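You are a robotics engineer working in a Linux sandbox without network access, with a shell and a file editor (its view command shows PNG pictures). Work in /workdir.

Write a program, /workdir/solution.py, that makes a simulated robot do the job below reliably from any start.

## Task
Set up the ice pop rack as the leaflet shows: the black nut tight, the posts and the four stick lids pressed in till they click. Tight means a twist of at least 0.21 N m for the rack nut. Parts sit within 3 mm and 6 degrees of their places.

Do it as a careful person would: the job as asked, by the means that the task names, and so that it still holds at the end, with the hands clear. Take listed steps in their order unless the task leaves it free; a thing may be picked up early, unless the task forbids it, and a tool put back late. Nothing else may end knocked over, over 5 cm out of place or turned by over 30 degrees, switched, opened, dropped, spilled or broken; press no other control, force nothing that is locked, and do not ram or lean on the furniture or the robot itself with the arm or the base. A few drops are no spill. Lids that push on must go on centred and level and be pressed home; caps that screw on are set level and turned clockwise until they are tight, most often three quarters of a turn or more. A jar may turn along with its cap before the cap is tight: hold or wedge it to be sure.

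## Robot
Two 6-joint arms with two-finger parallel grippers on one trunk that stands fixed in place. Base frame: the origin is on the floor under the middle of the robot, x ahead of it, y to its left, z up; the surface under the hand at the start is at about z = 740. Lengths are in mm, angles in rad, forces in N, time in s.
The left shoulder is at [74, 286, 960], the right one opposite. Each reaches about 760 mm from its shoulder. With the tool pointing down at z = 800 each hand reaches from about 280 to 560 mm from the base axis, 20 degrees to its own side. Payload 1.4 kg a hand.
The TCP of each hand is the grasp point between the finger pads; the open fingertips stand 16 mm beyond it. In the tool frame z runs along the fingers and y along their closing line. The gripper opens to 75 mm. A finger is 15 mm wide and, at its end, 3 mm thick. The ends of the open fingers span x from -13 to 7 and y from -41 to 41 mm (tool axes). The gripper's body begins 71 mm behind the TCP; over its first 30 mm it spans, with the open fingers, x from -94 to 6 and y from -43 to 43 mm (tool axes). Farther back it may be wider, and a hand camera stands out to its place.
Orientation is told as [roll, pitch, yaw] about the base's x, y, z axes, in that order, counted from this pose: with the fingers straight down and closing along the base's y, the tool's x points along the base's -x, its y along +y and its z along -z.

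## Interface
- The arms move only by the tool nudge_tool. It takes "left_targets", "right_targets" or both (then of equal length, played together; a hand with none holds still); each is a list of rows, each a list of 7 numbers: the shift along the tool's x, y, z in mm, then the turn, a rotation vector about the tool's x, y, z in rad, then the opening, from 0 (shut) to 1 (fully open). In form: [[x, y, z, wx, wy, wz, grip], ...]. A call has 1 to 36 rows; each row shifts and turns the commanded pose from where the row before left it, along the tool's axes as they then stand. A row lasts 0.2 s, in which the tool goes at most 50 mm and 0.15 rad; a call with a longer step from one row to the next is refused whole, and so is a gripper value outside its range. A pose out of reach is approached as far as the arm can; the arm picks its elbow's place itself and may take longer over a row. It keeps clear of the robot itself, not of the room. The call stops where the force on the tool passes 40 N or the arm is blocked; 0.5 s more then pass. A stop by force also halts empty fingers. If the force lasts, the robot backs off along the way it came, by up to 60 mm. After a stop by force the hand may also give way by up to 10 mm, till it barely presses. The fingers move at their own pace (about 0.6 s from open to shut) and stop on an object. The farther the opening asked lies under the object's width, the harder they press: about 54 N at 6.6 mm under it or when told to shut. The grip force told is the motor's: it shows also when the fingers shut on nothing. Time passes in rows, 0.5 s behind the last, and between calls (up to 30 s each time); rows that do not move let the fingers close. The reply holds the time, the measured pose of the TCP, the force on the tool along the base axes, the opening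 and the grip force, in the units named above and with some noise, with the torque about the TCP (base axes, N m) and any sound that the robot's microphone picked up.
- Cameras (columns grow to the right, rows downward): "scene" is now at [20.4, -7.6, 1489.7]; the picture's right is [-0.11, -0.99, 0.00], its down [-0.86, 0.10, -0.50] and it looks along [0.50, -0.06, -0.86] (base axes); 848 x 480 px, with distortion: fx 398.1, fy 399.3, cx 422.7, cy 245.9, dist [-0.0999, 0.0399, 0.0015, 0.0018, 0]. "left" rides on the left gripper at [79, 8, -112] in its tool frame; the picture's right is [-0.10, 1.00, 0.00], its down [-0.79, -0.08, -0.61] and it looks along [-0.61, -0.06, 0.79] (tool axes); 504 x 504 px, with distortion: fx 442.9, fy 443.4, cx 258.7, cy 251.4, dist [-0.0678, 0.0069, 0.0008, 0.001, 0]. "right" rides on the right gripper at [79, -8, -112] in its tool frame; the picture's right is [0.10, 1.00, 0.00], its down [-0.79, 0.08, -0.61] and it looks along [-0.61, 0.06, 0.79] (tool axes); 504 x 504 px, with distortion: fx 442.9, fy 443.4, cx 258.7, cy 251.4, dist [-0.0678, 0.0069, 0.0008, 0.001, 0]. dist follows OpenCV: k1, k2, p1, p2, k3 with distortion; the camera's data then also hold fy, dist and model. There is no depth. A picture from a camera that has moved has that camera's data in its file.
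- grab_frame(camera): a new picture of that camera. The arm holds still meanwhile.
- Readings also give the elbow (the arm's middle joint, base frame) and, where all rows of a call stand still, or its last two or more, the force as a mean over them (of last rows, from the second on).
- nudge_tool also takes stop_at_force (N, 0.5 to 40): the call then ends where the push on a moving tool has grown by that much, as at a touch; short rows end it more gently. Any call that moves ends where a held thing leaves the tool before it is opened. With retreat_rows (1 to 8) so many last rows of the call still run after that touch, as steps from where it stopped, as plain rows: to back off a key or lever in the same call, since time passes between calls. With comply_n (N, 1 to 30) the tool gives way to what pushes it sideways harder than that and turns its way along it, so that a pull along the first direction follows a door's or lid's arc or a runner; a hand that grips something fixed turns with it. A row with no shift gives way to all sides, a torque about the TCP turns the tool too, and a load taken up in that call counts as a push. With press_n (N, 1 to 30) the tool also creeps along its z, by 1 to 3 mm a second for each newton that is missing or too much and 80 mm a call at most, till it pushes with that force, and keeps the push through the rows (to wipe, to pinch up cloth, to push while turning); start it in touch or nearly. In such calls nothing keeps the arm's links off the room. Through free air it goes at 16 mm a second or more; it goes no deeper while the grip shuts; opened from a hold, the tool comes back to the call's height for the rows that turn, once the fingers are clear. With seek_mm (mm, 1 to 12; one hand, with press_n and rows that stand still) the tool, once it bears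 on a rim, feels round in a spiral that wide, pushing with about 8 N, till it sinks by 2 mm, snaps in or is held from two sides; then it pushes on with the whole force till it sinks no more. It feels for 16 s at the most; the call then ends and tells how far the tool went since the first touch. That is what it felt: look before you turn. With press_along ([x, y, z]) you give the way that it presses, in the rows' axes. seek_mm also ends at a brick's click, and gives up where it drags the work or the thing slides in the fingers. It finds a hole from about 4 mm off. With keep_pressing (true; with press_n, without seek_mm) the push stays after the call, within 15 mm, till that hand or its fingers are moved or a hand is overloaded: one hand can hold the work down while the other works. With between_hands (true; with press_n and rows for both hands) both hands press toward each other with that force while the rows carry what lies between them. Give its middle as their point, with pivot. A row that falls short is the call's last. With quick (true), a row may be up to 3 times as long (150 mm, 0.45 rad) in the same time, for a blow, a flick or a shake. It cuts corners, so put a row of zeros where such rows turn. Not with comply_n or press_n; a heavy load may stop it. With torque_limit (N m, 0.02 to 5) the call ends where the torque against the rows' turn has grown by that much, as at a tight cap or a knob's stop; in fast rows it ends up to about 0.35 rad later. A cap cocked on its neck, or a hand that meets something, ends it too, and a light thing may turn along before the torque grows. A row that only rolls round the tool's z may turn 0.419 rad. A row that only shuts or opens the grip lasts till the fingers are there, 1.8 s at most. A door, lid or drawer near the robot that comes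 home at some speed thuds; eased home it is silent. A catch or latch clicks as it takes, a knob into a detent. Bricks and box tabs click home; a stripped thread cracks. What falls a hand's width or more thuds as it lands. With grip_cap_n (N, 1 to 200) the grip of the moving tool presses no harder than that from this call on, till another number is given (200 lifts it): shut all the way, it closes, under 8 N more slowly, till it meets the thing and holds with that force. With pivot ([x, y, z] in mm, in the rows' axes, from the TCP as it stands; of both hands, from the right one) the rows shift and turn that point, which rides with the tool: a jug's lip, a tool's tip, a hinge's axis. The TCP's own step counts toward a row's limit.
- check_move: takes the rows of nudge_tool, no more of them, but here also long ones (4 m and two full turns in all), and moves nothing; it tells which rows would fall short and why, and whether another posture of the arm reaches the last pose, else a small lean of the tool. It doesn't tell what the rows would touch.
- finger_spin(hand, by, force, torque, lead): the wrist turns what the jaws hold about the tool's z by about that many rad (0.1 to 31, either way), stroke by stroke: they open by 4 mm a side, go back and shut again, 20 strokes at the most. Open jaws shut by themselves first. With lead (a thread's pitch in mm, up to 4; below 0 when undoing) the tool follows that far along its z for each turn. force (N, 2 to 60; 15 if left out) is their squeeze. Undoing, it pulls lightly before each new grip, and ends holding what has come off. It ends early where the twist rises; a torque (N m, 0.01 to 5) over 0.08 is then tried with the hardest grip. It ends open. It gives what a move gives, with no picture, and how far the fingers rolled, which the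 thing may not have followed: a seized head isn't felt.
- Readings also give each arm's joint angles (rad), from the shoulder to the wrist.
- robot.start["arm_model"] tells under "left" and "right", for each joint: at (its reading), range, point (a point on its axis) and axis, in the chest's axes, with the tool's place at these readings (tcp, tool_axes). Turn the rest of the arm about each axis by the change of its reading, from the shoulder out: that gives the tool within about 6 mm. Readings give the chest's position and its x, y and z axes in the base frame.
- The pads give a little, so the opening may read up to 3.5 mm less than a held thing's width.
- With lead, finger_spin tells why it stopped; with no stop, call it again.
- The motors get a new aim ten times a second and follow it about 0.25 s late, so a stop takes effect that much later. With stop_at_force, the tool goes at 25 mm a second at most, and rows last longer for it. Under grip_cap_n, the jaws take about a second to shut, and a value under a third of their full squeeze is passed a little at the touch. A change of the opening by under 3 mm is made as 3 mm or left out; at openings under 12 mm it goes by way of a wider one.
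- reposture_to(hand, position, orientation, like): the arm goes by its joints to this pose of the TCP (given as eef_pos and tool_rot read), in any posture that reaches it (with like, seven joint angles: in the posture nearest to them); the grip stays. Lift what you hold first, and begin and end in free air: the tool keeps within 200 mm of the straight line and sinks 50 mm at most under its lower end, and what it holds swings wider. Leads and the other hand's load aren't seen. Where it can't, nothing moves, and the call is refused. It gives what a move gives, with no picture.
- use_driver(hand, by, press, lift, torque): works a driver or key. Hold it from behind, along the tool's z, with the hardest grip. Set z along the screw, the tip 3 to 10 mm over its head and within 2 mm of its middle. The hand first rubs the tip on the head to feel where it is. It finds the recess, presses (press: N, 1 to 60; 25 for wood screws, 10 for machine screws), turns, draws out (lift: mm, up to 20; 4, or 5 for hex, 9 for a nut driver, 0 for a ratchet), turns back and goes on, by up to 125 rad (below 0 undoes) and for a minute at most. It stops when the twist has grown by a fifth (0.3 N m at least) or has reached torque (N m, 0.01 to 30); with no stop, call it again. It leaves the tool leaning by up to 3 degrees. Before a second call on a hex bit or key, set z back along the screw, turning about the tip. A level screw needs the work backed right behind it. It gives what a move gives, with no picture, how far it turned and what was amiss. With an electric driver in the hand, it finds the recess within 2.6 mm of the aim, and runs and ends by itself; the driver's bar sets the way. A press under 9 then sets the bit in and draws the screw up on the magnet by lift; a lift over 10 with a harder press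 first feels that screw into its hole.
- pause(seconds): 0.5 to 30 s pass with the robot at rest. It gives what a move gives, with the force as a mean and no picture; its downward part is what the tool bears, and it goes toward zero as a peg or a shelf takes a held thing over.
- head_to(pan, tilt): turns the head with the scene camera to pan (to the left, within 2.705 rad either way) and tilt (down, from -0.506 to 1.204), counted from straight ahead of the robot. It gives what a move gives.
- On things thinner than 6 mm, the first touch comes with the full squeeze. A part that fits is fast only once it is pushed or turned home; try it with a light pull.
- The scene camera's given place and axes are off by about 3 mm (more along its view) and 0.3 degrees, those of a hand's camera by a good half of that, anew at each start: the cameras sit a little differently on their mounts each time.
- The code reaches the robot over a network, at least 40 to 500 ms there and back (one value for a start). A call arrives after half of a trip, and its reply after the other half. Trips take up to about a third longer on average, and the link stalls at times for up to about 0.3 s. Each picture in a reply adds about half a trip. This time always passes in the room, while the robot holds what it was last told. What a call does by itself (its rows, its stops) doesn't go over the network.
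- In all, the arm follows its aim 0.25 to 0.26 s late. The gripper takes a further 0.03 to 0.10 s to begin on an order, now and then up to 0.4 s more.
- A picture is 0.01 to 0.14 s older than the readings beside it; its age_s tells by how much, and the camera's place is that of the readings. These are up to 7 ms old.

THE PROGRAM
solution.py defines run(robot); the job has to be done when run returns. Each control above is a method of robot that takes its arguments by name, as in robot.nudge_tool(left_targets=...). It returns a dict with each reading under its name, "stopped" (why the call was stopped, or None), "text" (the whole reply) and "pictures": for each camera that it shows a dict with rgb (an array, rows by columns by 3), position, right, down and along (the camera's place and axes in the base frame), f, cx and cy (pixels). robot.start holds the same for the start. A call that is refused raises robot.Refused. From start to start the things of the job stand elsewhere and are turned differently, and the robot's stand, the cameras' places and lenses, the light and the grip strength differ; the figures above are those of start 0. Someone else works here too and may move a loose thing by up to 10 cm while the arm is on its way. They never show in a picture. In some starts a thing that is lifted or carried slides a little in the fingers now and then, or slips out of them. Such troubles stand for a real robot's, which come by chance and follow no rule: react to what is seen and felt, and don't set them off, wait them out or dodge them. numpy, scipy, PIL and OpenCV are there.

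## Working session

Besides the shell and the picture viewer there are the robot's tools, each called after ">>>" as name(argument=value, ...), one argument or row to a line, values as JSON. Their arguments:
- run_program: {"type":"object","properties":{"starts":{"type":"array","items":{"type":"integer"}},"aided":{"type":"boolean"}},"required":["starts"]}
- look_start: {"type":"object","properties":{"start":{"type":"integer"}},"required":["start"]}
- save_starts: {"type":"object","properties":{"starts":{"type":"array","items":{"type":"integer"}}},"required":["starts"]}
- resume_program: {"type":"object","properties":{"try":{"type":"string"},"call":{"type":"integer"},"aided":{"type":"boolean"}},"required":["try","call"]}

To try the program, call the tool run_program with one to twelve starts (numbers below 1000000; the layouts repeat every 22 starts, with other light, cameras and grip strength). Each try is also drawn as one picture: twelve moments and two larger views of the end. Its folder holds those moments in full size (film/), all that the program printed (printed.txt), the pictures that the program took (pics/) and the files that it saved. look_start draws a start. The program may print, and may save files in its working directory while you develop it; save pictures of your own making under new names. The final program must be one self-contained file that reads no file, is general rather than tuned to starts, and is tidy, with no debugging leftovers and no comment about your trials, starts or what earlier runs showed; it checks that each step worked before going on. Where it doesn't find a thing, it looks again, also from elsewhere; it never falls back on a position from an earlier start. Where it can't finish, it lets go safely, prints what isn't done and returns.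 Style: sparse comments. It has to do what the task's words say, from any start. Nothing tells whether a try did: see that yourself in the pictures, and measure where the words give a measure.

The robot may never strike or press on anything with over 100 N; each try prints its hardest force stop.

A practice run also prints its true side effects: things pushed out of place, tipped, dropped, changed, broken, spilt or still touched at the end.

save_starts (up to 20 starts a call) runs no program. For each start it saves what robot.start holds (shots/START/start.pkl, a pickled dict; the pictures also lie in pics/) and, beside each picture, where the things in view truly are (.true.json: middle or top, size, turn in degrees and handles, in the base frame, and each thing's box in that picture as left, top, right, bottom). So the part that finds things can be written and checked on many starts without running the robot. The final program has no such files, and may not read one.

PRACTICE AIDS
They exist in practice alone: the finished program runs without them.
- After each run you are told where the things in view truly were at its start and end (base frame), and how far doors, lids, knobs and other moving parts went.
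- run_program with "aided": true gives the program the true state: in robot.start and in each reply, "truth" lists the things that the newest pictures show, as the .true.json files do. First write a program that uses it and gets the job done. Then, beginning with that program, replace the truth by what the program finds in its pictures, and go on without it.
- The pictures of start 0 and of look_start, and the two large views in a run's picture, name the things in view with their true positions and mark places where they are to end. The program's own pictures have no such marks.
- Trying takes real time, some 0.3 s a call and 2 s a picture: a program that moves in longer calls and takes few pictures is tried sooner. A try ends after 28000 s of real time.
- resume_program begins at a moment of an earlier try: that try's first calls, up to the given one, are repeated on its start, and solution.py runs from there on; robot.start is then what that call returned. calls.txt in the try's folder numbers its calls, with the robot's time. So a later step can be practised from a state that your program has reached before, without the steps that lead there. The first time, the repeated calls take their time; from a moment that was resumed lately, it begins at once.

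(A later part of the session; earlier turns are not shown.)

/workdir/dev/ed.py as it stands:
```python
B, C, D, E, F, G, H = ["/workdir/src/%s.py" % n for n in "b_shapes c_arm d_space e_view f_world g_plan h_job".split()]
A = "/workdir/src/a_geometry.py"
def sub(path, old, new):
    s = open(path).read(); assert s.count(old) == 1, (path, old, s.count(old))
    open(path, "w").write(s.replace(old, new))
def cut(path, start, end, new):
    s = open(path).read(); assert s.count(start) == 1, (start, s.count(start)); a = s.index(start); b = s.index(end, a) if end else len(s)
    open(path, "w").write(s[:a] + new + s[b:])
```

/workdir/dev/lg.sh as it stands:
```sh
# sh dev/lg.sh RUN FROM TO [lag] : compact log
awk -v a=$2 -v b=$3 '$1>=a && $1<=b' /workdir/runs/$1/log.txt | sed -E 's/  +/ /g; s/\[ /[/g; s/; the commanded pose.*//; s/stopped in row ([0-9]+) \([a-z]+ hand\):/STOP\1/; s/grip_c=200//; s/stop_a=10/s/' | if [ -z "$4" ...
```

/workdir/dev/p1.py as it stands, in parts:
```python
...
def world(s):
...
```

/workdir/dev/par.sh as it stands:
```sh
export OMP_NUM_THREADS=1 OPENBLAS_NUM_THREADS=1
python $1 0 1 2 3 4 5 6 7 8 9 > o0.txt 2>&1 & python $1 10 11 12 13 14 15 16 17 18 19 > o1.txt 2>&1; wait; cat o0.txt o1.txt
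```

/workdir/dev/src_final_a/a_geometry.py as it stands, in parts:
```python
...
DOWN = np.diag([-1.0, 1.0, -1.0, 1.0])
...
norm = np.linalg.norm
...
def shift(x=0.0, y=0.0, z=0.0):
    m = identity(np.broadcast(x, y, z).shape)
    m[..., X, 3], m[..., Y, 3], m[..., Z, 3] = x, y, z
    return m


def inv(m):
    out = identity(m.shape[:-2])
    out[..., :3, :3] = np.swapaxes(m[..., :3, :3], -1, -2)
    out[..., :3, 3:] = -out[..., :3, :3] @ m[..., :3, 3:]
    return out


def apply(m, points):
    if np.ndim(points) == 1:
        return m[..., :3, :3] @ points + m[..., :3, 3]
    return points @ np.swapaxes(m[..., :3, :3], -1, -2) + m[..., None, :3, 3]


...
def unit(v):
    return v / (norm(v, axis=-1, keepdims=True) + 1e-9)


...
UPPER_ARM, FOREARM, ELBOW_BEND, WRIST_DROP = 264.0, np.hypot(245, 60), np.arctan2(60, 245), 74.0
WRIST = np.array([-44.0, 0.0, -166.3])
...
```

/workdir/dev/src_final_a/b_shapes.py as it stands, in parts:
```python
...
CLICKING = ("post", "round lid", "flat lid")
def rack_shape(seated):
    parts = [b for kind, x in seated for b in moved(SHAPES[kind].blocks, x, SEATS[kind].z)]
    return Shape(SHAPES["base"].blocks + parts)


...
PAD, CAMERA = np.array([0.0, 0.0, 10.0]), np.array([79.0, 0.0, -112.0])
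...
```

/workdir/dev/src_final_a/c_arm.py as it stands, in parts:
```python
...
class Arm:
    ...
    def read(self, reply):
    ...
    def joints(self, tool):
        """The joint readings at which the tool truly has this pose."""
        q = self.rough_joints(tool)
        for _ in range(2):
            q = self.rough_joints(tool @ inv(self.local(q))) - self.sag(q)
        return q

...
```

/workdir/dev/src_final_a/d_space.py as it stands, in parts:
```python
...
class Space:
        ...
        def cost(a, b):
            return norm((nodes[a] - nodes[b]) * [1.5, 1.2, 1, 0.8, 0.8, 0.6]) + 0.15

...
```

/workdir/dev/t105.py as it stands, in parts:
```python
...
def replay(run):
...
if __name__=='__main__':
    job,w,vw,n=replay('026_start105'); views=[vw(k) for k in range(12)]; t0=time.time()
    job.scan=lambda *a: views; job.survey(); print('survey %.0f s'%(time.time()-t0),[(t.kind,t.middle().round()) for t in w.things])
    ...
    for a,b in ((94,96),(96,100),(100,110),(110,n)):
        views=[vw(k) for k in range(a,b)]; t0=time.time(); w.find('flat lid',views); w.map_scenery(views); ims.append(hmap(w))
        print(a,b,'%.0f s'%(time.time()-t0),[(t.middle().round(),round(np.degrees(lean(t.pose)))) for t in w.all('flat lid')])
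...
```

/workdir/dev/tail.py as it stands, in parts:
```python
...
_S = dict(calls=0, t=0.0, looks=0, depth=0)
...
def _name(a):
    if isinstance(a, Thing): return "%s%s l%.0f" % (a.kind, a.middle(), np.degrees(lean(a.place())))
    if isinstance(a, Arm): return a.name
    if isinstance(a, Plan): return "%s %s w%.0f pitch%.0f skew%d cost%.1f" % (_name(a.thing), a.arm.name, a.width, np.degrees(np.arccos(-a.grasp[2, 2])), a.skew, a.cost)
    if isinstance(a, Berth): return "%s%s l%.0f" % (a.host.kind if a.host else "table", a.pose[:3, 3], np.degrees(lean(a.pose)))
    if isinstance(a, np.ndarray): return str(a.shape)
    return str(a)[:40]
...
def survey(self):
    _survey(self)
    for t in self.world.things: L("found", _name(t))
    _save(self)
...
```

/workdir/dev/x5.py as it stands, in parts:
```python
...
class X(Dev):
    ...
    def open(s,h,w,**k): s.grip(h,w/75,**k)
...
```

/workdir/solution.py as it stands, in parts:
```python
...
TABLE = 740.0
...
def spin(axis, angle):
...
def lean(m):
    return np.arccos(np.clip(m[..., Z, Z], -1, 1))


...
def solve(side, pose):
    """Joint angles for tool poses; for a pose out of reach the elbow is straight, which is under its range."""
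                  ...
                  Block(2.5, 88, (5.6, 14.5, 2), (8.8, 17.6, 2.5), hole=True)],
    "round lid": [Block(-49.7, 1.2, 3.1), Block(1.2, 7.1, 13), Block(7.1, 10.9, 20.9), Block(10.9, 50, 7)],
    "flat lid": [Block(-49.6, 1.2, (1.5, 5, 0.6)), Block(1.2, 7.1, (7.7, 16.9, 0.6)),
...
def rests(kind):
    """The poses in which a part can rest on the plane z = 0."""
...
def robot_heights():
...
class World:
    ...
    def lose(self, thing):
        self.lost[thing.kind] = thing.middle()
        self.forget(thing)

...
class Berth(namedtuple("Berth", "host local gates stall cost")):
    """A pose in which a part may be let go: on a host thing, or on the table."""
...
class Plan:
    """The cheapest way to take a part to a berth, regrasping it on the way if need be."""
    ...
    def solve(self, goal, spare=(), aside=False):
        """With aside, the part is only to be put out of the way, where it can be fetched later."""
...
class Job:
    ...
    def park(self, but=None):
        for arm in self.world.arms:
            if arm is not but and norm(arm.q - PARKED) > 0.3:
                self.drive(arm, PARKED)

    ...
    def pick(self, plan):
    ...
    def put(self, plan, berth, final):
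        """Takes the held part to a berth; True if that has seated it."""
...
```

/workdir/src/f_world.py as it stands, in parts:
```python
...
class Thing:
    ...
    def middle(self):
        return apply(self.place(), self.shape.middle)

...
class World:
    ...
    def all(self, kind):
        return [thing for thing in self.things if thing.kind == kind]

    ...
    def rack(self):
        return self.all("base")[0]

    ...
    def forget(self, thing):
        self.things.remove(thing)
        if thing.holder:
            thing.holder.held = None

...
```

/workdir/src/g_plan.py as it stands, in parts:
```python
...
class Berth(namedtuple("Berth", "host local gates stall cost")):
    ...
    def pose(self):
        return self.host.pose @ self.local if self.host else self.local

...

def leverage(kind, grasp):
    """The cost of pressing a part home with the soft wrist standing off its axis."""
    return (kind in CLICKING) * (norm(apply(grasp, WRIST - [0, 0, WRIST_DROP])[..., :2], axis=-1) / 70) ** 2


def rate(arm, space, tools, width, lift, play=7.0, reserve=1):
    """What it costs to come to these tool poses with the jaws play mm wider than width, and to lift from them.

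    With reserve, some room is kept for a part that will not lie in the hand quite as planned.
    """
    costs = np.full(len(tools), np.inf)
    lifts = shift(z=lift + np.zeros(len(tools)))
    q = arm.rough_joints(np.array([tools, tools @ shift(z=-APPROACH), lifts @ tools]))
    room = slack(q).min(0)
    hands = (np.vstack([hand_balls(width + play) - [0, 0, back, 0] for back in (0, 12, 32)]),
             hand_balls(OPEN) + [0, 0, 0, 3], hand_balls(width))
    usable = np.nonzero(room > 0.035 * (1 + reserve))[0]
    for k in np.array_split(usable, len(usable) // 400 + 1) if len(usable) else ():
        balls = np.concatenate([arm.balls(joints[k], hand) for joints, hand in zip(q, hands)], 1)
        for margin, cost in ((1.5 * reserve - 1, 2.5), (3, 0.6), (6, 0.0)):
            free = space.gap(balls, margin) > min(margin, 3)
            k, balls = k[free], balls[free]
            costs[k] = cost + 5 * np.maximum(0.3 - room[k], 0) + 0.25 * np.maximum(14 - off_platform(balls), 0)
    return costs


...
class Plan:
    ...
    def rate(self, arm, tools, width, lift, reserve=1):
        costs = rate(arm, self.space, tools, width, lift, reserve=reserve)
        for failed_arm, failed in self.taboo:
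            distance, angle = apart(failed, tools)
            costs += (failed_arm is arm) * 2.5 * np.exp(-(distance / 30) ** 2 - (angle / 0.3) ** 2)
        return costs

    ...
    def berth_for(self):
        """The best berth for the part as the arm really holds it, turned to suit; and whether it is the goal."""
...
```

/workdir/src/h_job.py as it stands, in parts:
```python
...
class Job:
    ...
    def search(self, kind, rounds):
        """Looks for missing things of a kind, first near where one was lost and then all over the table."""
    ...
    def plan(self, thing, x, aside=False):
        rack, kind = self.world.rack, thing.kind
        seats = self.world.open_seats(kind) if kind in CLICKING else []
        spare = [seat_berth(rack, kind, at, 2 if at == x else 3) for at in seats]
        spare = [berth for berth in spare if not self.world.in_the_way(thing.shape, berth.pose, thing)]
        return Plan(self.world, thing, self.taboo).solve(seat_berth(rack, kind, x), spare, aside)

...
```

View /tmp/m.png

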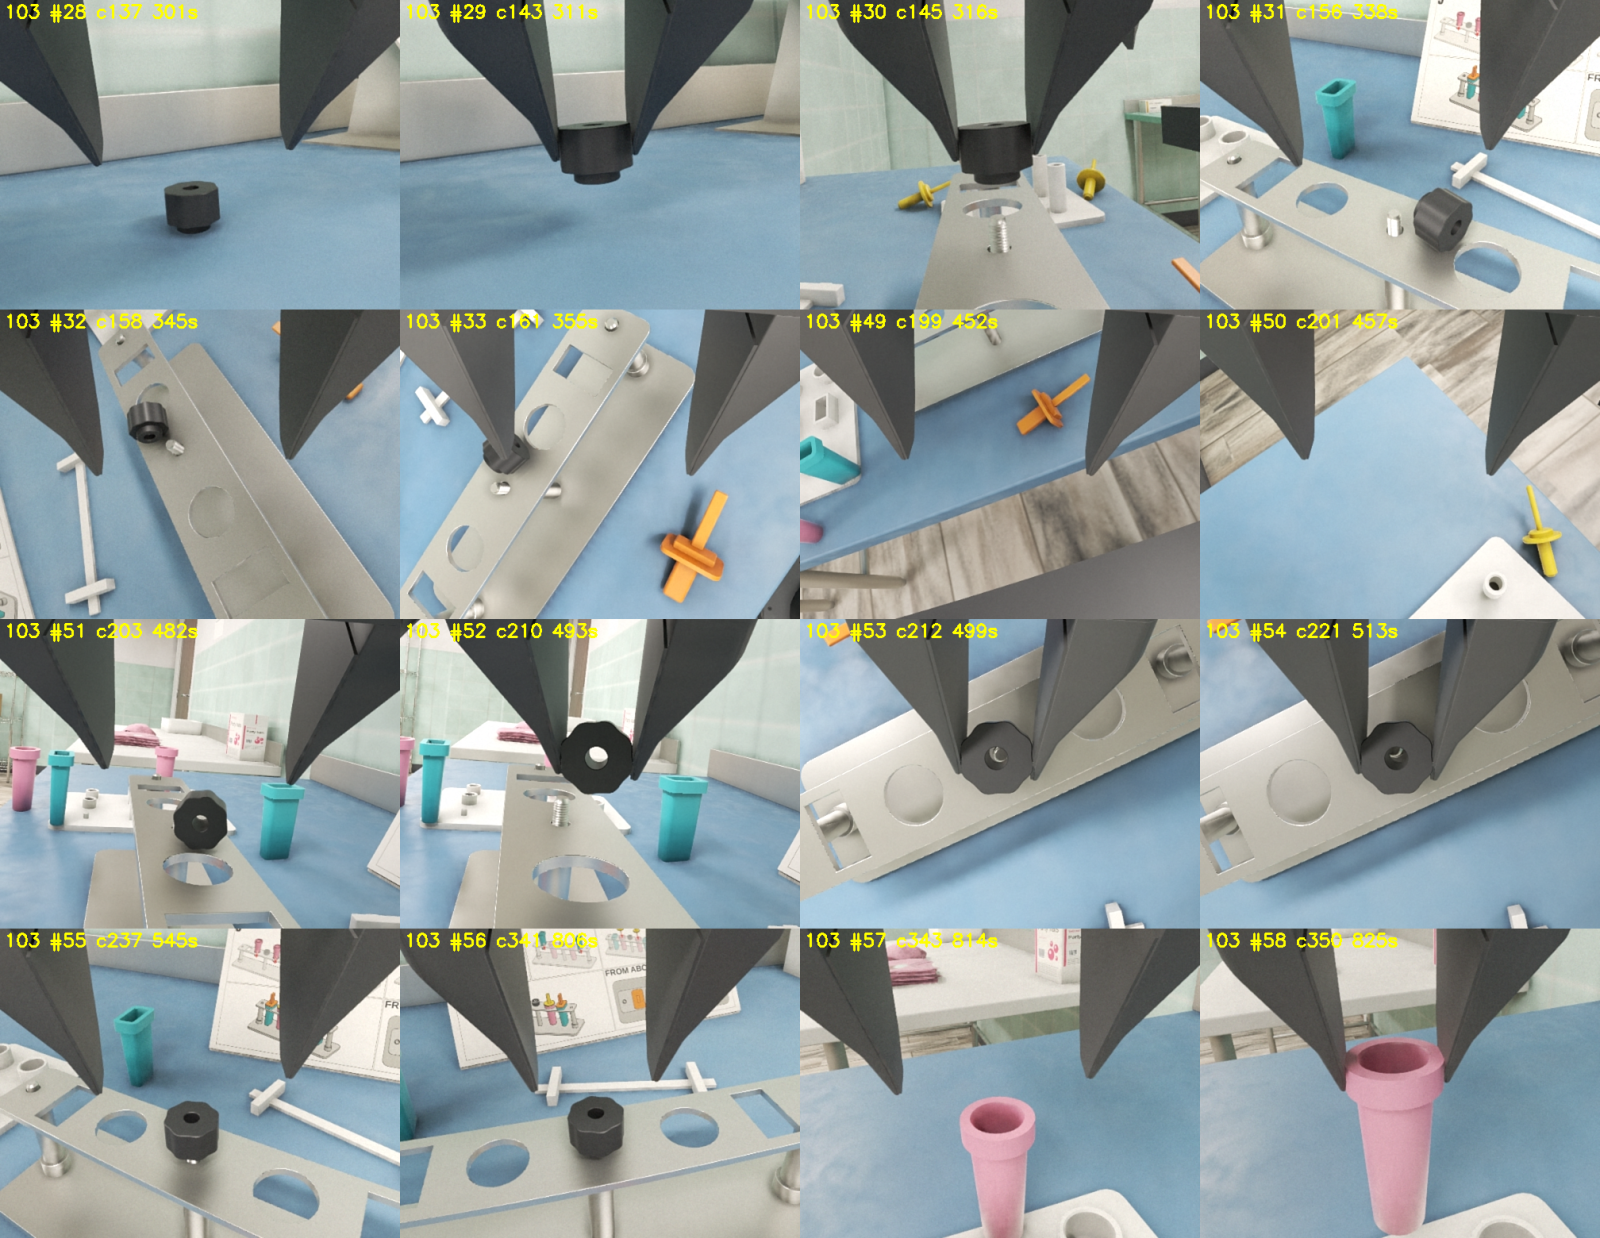

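```bash
cd /workdir; cat > /tmp/nut.py <<'E'
import glob, re, numpy as np
def vec(s): return np.array([float(x) for x in s.split()])
for f in sorted(glob.glob('/workdir/runs/01[79]_*/log.txt')+glob.glob('/workdir/runs/02[13]_*/log.txt')):
    L=open(f).read().split('\n')
    for i,l in enumerate(L):
        m=re.search(r'J\.put nut\[.*?\] l(\d+) (\w+) w(\d+) pitch(\d+) skew(\d) cost[\d.]+ base\[(.*?)\]',l)
        if not m: continue
        goal=vec(m[6]); out=[]; 
        for l2 in L[i+1:]:
            if 'J.screw' in l2 or 'J.pick' in l2 or 'J.install' in l2: break
            mm=re.search(r'F \[(.*?)\].*held \[(.*?)\]',l2)
            if mm and 'stop_a' in l2:
                d=vec(mm[2])-goal; F=vec(mm[1]); out.append('[%.1f %.1f z%.1f F%.0f/%.0f%s]'%(*d,np.hypot(*F[:2]),F[2],'!'*('stopped in' in l2)))
        print(f.split('/')[3],l.split()[0],m[2][0],'p'+m[4],*out)
E
python /tmp/nut.py; W=200 sh dev/lg.sh 023_start77 104 125 lag
```

```text
021_start29 173 r p0 [-0.3 0.6 z-0.4 F2/-1]
021_start31 128 r p0 [0.3 -0.5 z4.2 F1/0!] [0.5 1.3 z0.1 F1/-1]
021_start36 175 r p40 [0.6 -0.5 z0.4 F2/4]
021_start38 108 l p10 [0.1 -0.1 z-0.6 F2/2]
021_start40 121 r p20 [-0.3 0.9 z0.4 F1/-2]
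021_start44 109 r p10 [-0.2 -0.2 z0.1 F2/4]
021_start45 136 l p20 [0.0 -0.8 z0.1 F1/2]
021_start46 154 l p20 [1.0 -1.2 z-0.9 F3/-1]
021_start49 368 l p40 [-0.5 -0.3 z1.1 F3/-0] [-0.2 -0.3 z1.3 F2/-0]
021_start57 134 l p30 [0.0 0.3 z0.5 F2/2]
023_start69 120 l p20 [-0.1 -0.6 z3.8 F2/-0!]
023_start70 146 l p20 [0.2 0.1 z4.9 F2/1!] [0.4 0.8 z0.0 F3/0]
023_start72 137 l p10 [1.1 0.7 z-1.2 F2/3]
023_start74 170 l p30 [-0.1 0.3 z0.1 F1/3]
023_start76 110 l p0 [-0.7 0.1 z3.6 F1/7]
023_start77 106 l p20 [-0.3 -2.5 z5.0 F2/-0!] [0.2 0.4 z-0.3 F3/-2]
023_start78 169 r p10 [0.0 1.4 z1.2 F4/4] [-0.2 1.5 z1.1 F3/2]
023_start81 166 l p50 [0.6 -0.7 z3.8 F2/4] [1.6 1.6 z0.0 F1/2]
023_start83 106 l p0 [0.8 -0.9 z-0.3 F1/0]
023_start85 171 l p20 [0.6 -1.4 z1.7 F2/-1] [0.6 -1.4 z1.8 F1/0]
104 206.8 - l 1 at [279.4 427. 764.1] lag [0.3 2.3 0.3] [-0. -0.1 0.2] F [-0.4 -0.5 0.6] Tz -0.02 w 28.5  
105 208.4 - l 4 at [280.7 427.8 790.2] lag [-0.5 0.6 0.9] [-0. -0.2 0.3] F [0.4 0.1 -0.4] Tz -0.02 w 28.5 held [281.6 426.3 766.1] 
106 208.4 tracked [-0.6 -0.5 1. ] [2.3 -4.9 1.1]
106 208.4 look 0.6s flat mold 0.77 d0.3; nut 0.80 d1.3;
106 208.4 J.put nut[282. 427.1 776.3] l6 left w29 pitch20 skew0 cost0.1 base[361.8 -50.5 840. ] l0 True
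107 214.3 - l 20 at [367. -50.2 885. ] lag [-4. 1.8 1.9] [-0.4 0.1 0.2] F [-2.5 1.5 -0.7] Tz 0.01 w 28.5 held [365.8 -52.2 860.1] 
107 214.3 J.lower left base[361.8 -50.5 840. ] l0
108 214.3 tracked [0.9 0.5 -0.9] [-3.3 3.8 -1.7]
108 214.3 look 0.8s base 0.80 d0.8; nut 0.79 d1.5;
109 217.2 - l 5 at [359.9 -46.7 884.5] lag [-0.9 -0. 2.3] [-0. -0.4 -0.1] F [1.2 -0.1 -0.4] Tz 0.02 w 28.5 held [358.6 -48.8 860.5] 
110 218.3 - l 1 at [363.3 -48.3 884. ] lag [-1.2 -0.8 3.2] [-0.1 -0.1 -0. ] F [2.8 -0.6 -0.8] Tz 0.05 w 28.5 held [362.3 -50.3 860. ] 
111 218.3 look 0.8s base 0.75 d0.8; nut 0.76 d0.1;
112 220.9 - l 3 at [363. -49.6 876.7] lag [-0.9 -0.5 0.1] [-0.1 0.3 0.1] F [0.4 0.8 0.5] Tz -0.01 w 28.5 held [362.1 -51.5 852.6] 
113 221.9 - l 1 at [363.9 -49.8 872.8] lag [-1.4 0.2 0.4] [-0.2 0.1 0. ] F [-0.6 0.8 0.4] Tz 0.01 w 28.5 held [362.7 -51.7 848.7] 
114 223.8 - l 5 at [362.8 -50.8 869.1] lag [0. 0. 0.] [0. 0. 0.] F [-0.9 1.3 -0.2] Tz -0.02 w 28.5 held [361.5 -53. 845. ] s STOP5 the force on the tool changed by as much as was asked
115 224.8 - l 1 at [362.7 -50.9 869.4] lag [-1.3 0.3 0.1] [-0.1 0.3 0.1] F [1.3 -1.3 2.6] Tz 0.01 w 28.5 held [361.4 -53.2 845.3] 
116 224.8 look 0.9s base 0.80 d0.2; nut 0.77 d0.3;
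117 227.4 - l 3 at [362.8 -47.1 871.8] lag [0. -0.5 1.4] [-0.5 0.4 -0.1] F [1.5 -0.9 -0.6] Tz -0.03 w 28.5 held [361.6 -49. 847.9] 
118 228.4 - l 1 at [363.5 -47.3 872.4] lag [0.2 -1.2 1.9] [-0.7 0.5 -0.3] F [-0.2 1.2 -1.5] Tz 0.01 w 28.5 held [362.3 -49.4 848.5] 
119 229.3 - l 1 at [364.3 -48.7 873.4] lag [-0.4 -0.6 1.4] [-0.5 0.6 -0.2] F [-2. 0.7 0. ] Tz 0.00 w 28.5 held [363. -50.8 849.6] 
120 230.3 - l 1 at [363.3 -47.2 872. ] lag [-0. -1.4 2.3] [-0.6 0.5 -0.1] F [0.7 -0.7 -0.1] Tz -0.01 w 28.5 held [362. -49.2 848.1] 
121 231.9 - l 4 at [363.4 -48.1 863.6] lag [0.3 -1.4 1.6] [-0.8 0.2 -0.5] F [2.2 -1.6 -2.3] Tz -0.06 w 28.5 held [362. -50.1 839.7] s 
122 232.9 - l 1 at [363.5 -48. 863.8] lag [-0.2 -1.6 2.1] [-0.5 0.5 -0.6] F [0.7 0. 1. ] Tz 0.02 w 28.5 held [362.2 -50.1 839.9] 
123 234.4 - l 4 at [362.5 -48.4 864. ] lag [-4.5 1.6 2.6] [-0.5 0.5 -1.4] F [4.1 -2.1 2.1] Tz 0.03 w 28.5 held [361.2 -50.5 840.1] 
124 236.2 - l 5 at [364.7 -48. 864.2] lag [4. -4.3 3.2] [-1.3 -0. 1.1] F [-3.7 3.7 -2.7] Tz 0.02 w 28.3 held [363.1 -49.7 840.3] 
125 237.8 - l 4 at [363.5 -48.2 864.3] lag [-0.1 -1.4 2.7] [-0.9 0. -0.6] F [1.6 -1. 0.4] Tz 0.02 w 28.3 held [361.9 -50.1 840.4] 
```

```bash
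cd /workdir/dev; sleep 200; cat /tmp/mock1.txt | cut -c1-420
```

```text
(no output)
```

```bash
cd /workdir/dev; sleep 100; cat o0.txt o1.txt | cut -c1-420; pgrep -f m1.py
```

```text
0 rss 518 cpu 46 sim 765 calls 345 looks 69 post R30, post L0, plate R25, nut R10, rmold L20, rmold L40, fmold R60, fmold L70, rlid R90, rlid R10, rlid R120, rlid R80, rlid L20, flid R110, flid R80, flid R20, flid R120, flid R80, flid R10
1 rss 645 cpu 43 sim 795 calls 360 looks 71 post L50, post R0, post L0, plate L25, nut L20, rmold R20, rmold L20, fmold L40, fmold L30, rlid R60, rlid R10, rlid R100, rlid R60, rlid L20, flid R90, flid R80, flid R30, flid R120, flid R80, flid R10
2 rss 732 cpu 35 sim 745 calls 335 looks 66 post L50, post R0, post L0, plate R25, nut L20, rmold R20, rmold R20, fmold L40, fmold L30, rlid R50, rlid R20, rlid R70, rlid R10, flid R70, flid R20, flid R120, flid R80, flid R10
3 rss 757 cpu 39 sim 771 calls 335 looks 66 flid L110, post L30, post L0, plate L25, nut L20, rmold R10, rmold L10, fmold L10, fmold L30, rlid R60, rlid L10, rlid R70, rlid R60, rlid R10, flid L80, flid R20, flid R70, flid R20
4 rss 757 cpu 35 sim 805 calls 374 looks 68 flid R60, flid R~150, post L30, post L0, plate L25, nut L20, rmold L30, rmold L20, fmold L30, fmold R30, rlid L80, rlid R20, rlid R60, rlid R80, rlid L20, flid R60, flid L20, flid R80, flid R20
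5 rss 757 cpu 36 sim 850 calls 392 looks 72 post L60, post R0, post L10, plate R42, nut L40, rmold L50, rmold L50, fmold R40, fmold L50, rlid R60, rlid R60, rlid R30, rlid R120, rlid L80, rlid R20, flid R60, flid R40, flid R80, flid R80, flid R20
6 rss 757 cpu 46 sim 840 calls 385 looks 74 fmold L70, post L30, post L0, rlid R120, plate L25, nut L10, rmold R20, rmold L20, fmold L40, fmold L60, rlid R80, rlid R10, rlid L100, rlid L60, rlid L10, flid R80, flid R40, flid L10, flid R60, flid R80, flid R10
7 rss 758 cpu 43 sim 779 calls 345 looks 68 flid R80, post L50, post R0, post L0, plate L25, nut R0, rmold L20, rmold L30, fmold L40, fmold L40, rlid R80, rlid R10, rlid R90, rlid R60, rlid R10, flid R20, flid R~80, flid R80, flid R10
10 rss 597 cpu 43 sim 757 calls 335 looks 65 post L10, post L0, plate L25, nut L10, rmold L10, rmold L80, fmold L20, fmold L10, rlid L60, rlid R10, rlid R90, rlid L10, flid R70, flid R50, flid L10, flid R130, flid R80, flid R10
11 rss 709 cpu 35 sim 725 calls 318 looks 63 post L30, post L0, plate L25, nut L20, rmold L20, rmold L10, fmold L30, fmold L10, rlid R70, rlid R10, rlid R110, rlid R60, rlid R10, flid R80, flid R20, flid R60, flid R10
12 rss 709 cpu 47 sim 826 calls 372 looks 75 post R30, post L0, rlid R60, plate R17, nut R10, rmold R20, rmold L50, fmold L40, fmold R30, fmold L30, rlid R60, rlid R10, rlid R110, rlid R80, rlid R10, flid R120, flid L80, flid R20, flid R100, flid R80, flid R10
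13 rss 709 cpu 49 sim 821 calls 358 looks 71 post R10, post L0, rlid R90, plate L25, nut R50, rmold R10, rmold L40, fmold R10, fmold L90, fmold R40, rlid R60, rlid R10, rlid R70, rlid R10, flid R100, flid R80, flid R10, flid R110, flid R80, flid R10
14 rss 709 cpu 46 sim 764 calls 342 looks 68 post R30, post L0, plate L25, nut R40, rmold R0, rmold R0, fmold L40, fmold L10, fmold L10, rlid R110, rlid R60, rlid R10, rlid R110, rlid R60, rlid R10, flid R80, flid R10, flid R80, flid R10
15 rss 773 cpu 29 sim 800 calls 374 looks 68 post L30, post L0, flid R60, plate R25, nut L50, rmold L30, rmold L20, fmold L40, fmold L30, rlid R90, rlid R20, rlid R120, rlid R80, rlid L20, flid R50, flid L20, flid L70, flid L80, flid R20
16 rss 773 cpu 37 sim 802 calls 361 looks 70 post L10, post L0, plate L25, nut L10, rmold L20, rmold L20, fmold R20, fmold L10, rlid R90, rlid L20, rlid R100, rlid R60, rlid L10, flid R110, flid R80, flid L20, flid L150, flid R80, flid R10
17 rss 773 cpu 38 sim 782 calls 344 looks 68 post L10, post L0, rlid R70, plate L25, nut L10, rmold L10, rmold L0, fmold L20, fmold L40, rlid R20, rlid R60, rlid R10, flid R110, flid R80, flid R40, flid L10, flid R150, flid R80, flid R10
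14128
14130
14131
```

```bash
cd /workdir/dev; sleep 45; cat o0.txt o1.txt | grep -E "^(8|9|18|19) " | cut -c1-330; grep -c "FAIL\|!!\|LIMIT" o0.txt o1.txt; cat > e5.py <<'E'
from ed import *
cut(G, '''def leverage(kind, grasp):''', '''def rate(arm''', '''def awkwardness(kind, grasp):
    """The cost of seating a part so: a click needs the soft wrist near its axis, and the nut a view from above."""
    if kind == "nut":
        return 24 * np.maximum(0.5 - unit(apply(grasp, CAMERA))[..., Z], 0)
    return (kind in CLICKING) * (norm(apply(grasp, WRIST - [0, 0, WRIST_DROP])[..., :2], axis=-1) / 70) ** 2


''')
s=open(G).read().replace('leverage(','awkwardness('); open(G,'w').write(s)
E
python e5.py; grep -n "awkwardness" ../src/*.py; awk 'length>120' ../src/*.py; cat > n5.py <<'E'
from p1 import *
for s in map(int,sys.argv[1:]):
    w=world(s); w.seated=[]; job=Job(w.robot); job.world=w
    for t in w.all('post')+w.all('plate'): w.forget(t)
    w.seated=[('post',-142.),('post',142.),('plate',0.)]; w.rack.shape=rack_shape(w.seated); t=w.all('nut')[0]; out=[]
    for hop in range(4):
        p=job.plan(t,0.); t.pose=inv(p.grasp); t.holder=p.arm; p.arm.held=t; p.arm.q=p.arm.joints(p.world.rack.pose@shift(z=200)@DOWN)
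        b,final=p.berth_for(); t.holder=p.arm.held=None; t.pose=b.pose; out.append('%s%.0f(%.1f)'%(p.arm.name[0],np.degrees(np.arccos(-p.grasp[2,2])),p.cost))
        if final: break
    print(s,w.rack.middle().round(),*out,flush=True)
E
sh par.sh n5.py
```

```text
8 rss 758 cpu 33 sim 830 calls 390 looks 72 post L50, post R0, post L0, rlid R70, plate R33, nut L20, rmold R20, rmold L20, fmold L50, fmold L30, rlid R60, rlid R20, rlid R90, rlid L20, flid R80, flid L80, flid L20, flid R90, flid R80, flid R20
9 rss 758 cpu 43 sim 746 calls 329 looks 65 flid R100, post R0, post L0, plate R25, nut R0, rmold R10, rmold R40, fmold L50, fmold L20, rlid R60, rlid R10, rlid R80, rlid R10, flid R80, flid R10, flid R90, flid R80, flid R10
18 rss 773 cpu 44 sim 771 calls 342 looks 68 post R30, post L0, plate L25, nut R20, rmold L40, rmold L120, rmold L60, fmold R20, fmold R0, rlid R60, rlid R10, rlid R80, rlid R10, flid R110, flid R80, flid R20, flid R120, flid R80, flid R10
o0.txt:0
o1.txt:0
../src/g_plan.py:99:def awkwardness(kind, grasp):
../src/g_plan.py:151:        self.tables = self.berth_tables([goal]) + awkwardness(self.thing.kind, self.grasps.poses[:, 0])
../src/g_plan.py:256:        costs += np.where(usable, self.to_go[usable], awkwardness(thing.kind, inv(thing.pose)))[:, None]
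0 [ 419. -104.  793.] r10(0.0)
1 [427. -45. 793.] l20(0.1)
2 [422. -49. 793.] l20(0.1)
3 [360. -49. 793.] l20(0.1)
4 [472.  52. 793.] l20(0.1)
5 [524. -54. 793.] l30(0.9)
6 [421.   2. 793.] l10(0.0)
7 [413. -47. 793.] r0(0.0)
8 [472. -45. 793.] l20(1.1)
9 [ 366. -154.  793.] r0(0.0)
10 [368.  53. 793.] l10(0.0)
11 [361. -51. 793.] l20(0.1)
12 [ 424. -148.  793.] r10(0.0)
13 [ 376. -150.  793.] l30(0.6)
14 [ 354. -101.  793.] r40(2.9)
15 [470.   3. 793.] l50(3.4) l30(0.1)
16 [420.  51. 793.] l10(0.0)
17 [358.  45. 793.] l10(0.0)
18 [ 422. -102.  793.] r20(0.1)
19 [420. -50. 793.] l20(0.1)
```

```bash
cd /workdir/dev; cat build.sh; cat > far.py <<'E'

# ================= development only: lays a lid far back and forgets it =================
_make_room = Job.make_room
def make_room(self):
    if os.getcwd().endswith("105") and not _S.get("far"):
        _S["far"] = 1; w = self.world; t = min(w.all("round lid") + w.all("flat lid"), key=lambda t: t.middle()[Y]); keep = w.scenery
        rest = max((r for r in rests(t.kind) if lean(r) < 2.6), key=lambda r: lean(r) + abs(r[Z, X]))
        rest = shift(*apply(rest, t.shape.middle) * [-1, -1, 0]) @ rest
        w.scenery = robot_heights()
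        plan = Plan(w, t, []); plan.stands = lambda: []; plan.beds = lambda: []
        plans = [Plan(w, t, []) for _ in range(6)]
        for k, p in enumerate(plans):
            p.stands = p.beds = lambda: []
            p.solve(Berth(None, shift(728, -380, TABLE) @ spin(Z, k * np.pi / 3) @ rest, (5,), 7, 0))
        plan = min(plans, key=lambda p: p.cost); L("## FAR", _name(plan))
        self.pick(plan); self.put(plan, plan.berths[0], False); self.park(); w.scenery = keep; t.pose = shift(-250, 0, 0) @ t.pose; w.lose(t)
    _make_room(self)
Job.make_room = make_room
E
cat tail.py far.py > /tmp/tail2.py; cd ..; sh dev/build.sh /tmp/tail2.py; python -m py_compile solution.py && wc -l solution.py; cd dev; cat > f5.py <<'E'
from t105 import *
job,w,vw,n=replay('026_start105'); views=[vw(k) for k in range(12)]; job.scan=lambda *a: views; job.survey()
t = min(w.all("round lid") + w.all("flat lid"), key=lambda t: t.middle()[Y])
rest = max((r for r in rests(t.kind) if lean(r) < 2.6), key=lambda r: lean(r) + abs(r[Z, X]))
rest = shift(*apply(rest, t.shape.middle) * [-1, -1, 0]) @ rest
w.scenery = robot_heights()
plans = [Plan(w, t, []) for _ in range(6)]
for k, p in enumerate(plans):
    p.stands = p.beds = lambda: []
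    p.solve(Berth(None, shift(728, -380, TABLE) @ spin(Z, k * np.pi / 3) @ rest, (5,), 7, 0)); print(t.kind,k,p.cost)
E
python f5.py
```

```text
cd /workdir; cat src/[a-z]_*.py $@ > solution.py; python -c "import solution" ; wc -l solution.py; date
2575 solution.py
2575 solution.py
round lid 0 inf
round lid 1 inf
round lid 2 inf
round lid 3 12.321546351578318
round lid 4 inf
round lid 5 inf
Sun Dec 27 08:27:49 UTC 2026
```

```bash
cd /workdir; ls runs | tail; wc -l src/* solution.py; cat dev/build.sh; cat dev/far.py
```

```text
026_start100
026_start101
026_start102
026_start103
026_start104
026_start105
026_start106
026_start107
026_start20
026_start21
   174 src/a_geometry.py
   256 src/b_shapes.py
   242 src/c_arm.py
   116 src/d_space.py
   332 src/e_view.py
   550 src/f_world.py
   264 src/g_plan.py
   507 src/h_job.py
  2575 solution.py
  5016 total
cd /workdir; cat src/[a-z]_*.py $@ > solution.py; python -c "import solution" ; wc -l solution.py; date

# ================= development only: lays a lid far back and forgets it =================
_make_room = Job.make_room
def make_room(self):
    if os.getcwd().endswith("105") and not _S.get("far"):
        _S["far"] = 1; w = self.world; t = min(w.all("round lid") + w.all("flat lid"), key=lambda t: t.middle()[Y]); keep = w.scenery
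        rest = max((r for r in rests(t.kind) if lean(r) < 2.6), key=lambda r: lean(r) + abs(r[Z, X]))
        rest = shift(*apply(rest, t.shape.middle) * [-1, -1, 0]) @ rest
        w.scenery = robot_heights()
        plan = Plan(w, t, []); plan.stands = lambda: []; plan.beds = lambda: []
        plans = [Plan(w, t, []) for _ in range(6)]
        for k, p in enumerate(plans):
            p.stands = p.beds = lambda: []
            p.solve(Berth(None, shift(728, -380, TABLE) @ spin(Z, k * np.pi / 3) @ rest, (5,), 7, 0))
        plan = min(plans, key=lambda p: p.cost); L("## FAR", _name(plan))
        self.pick(plan); self.put(plan, plan.berths[0], False); self.park(); w.scenery = keep; t.pose = shift(-250, 0, 0) @ t.pose; w.lose(t)
    _make_room(self)
Job.make_room = make_room
```

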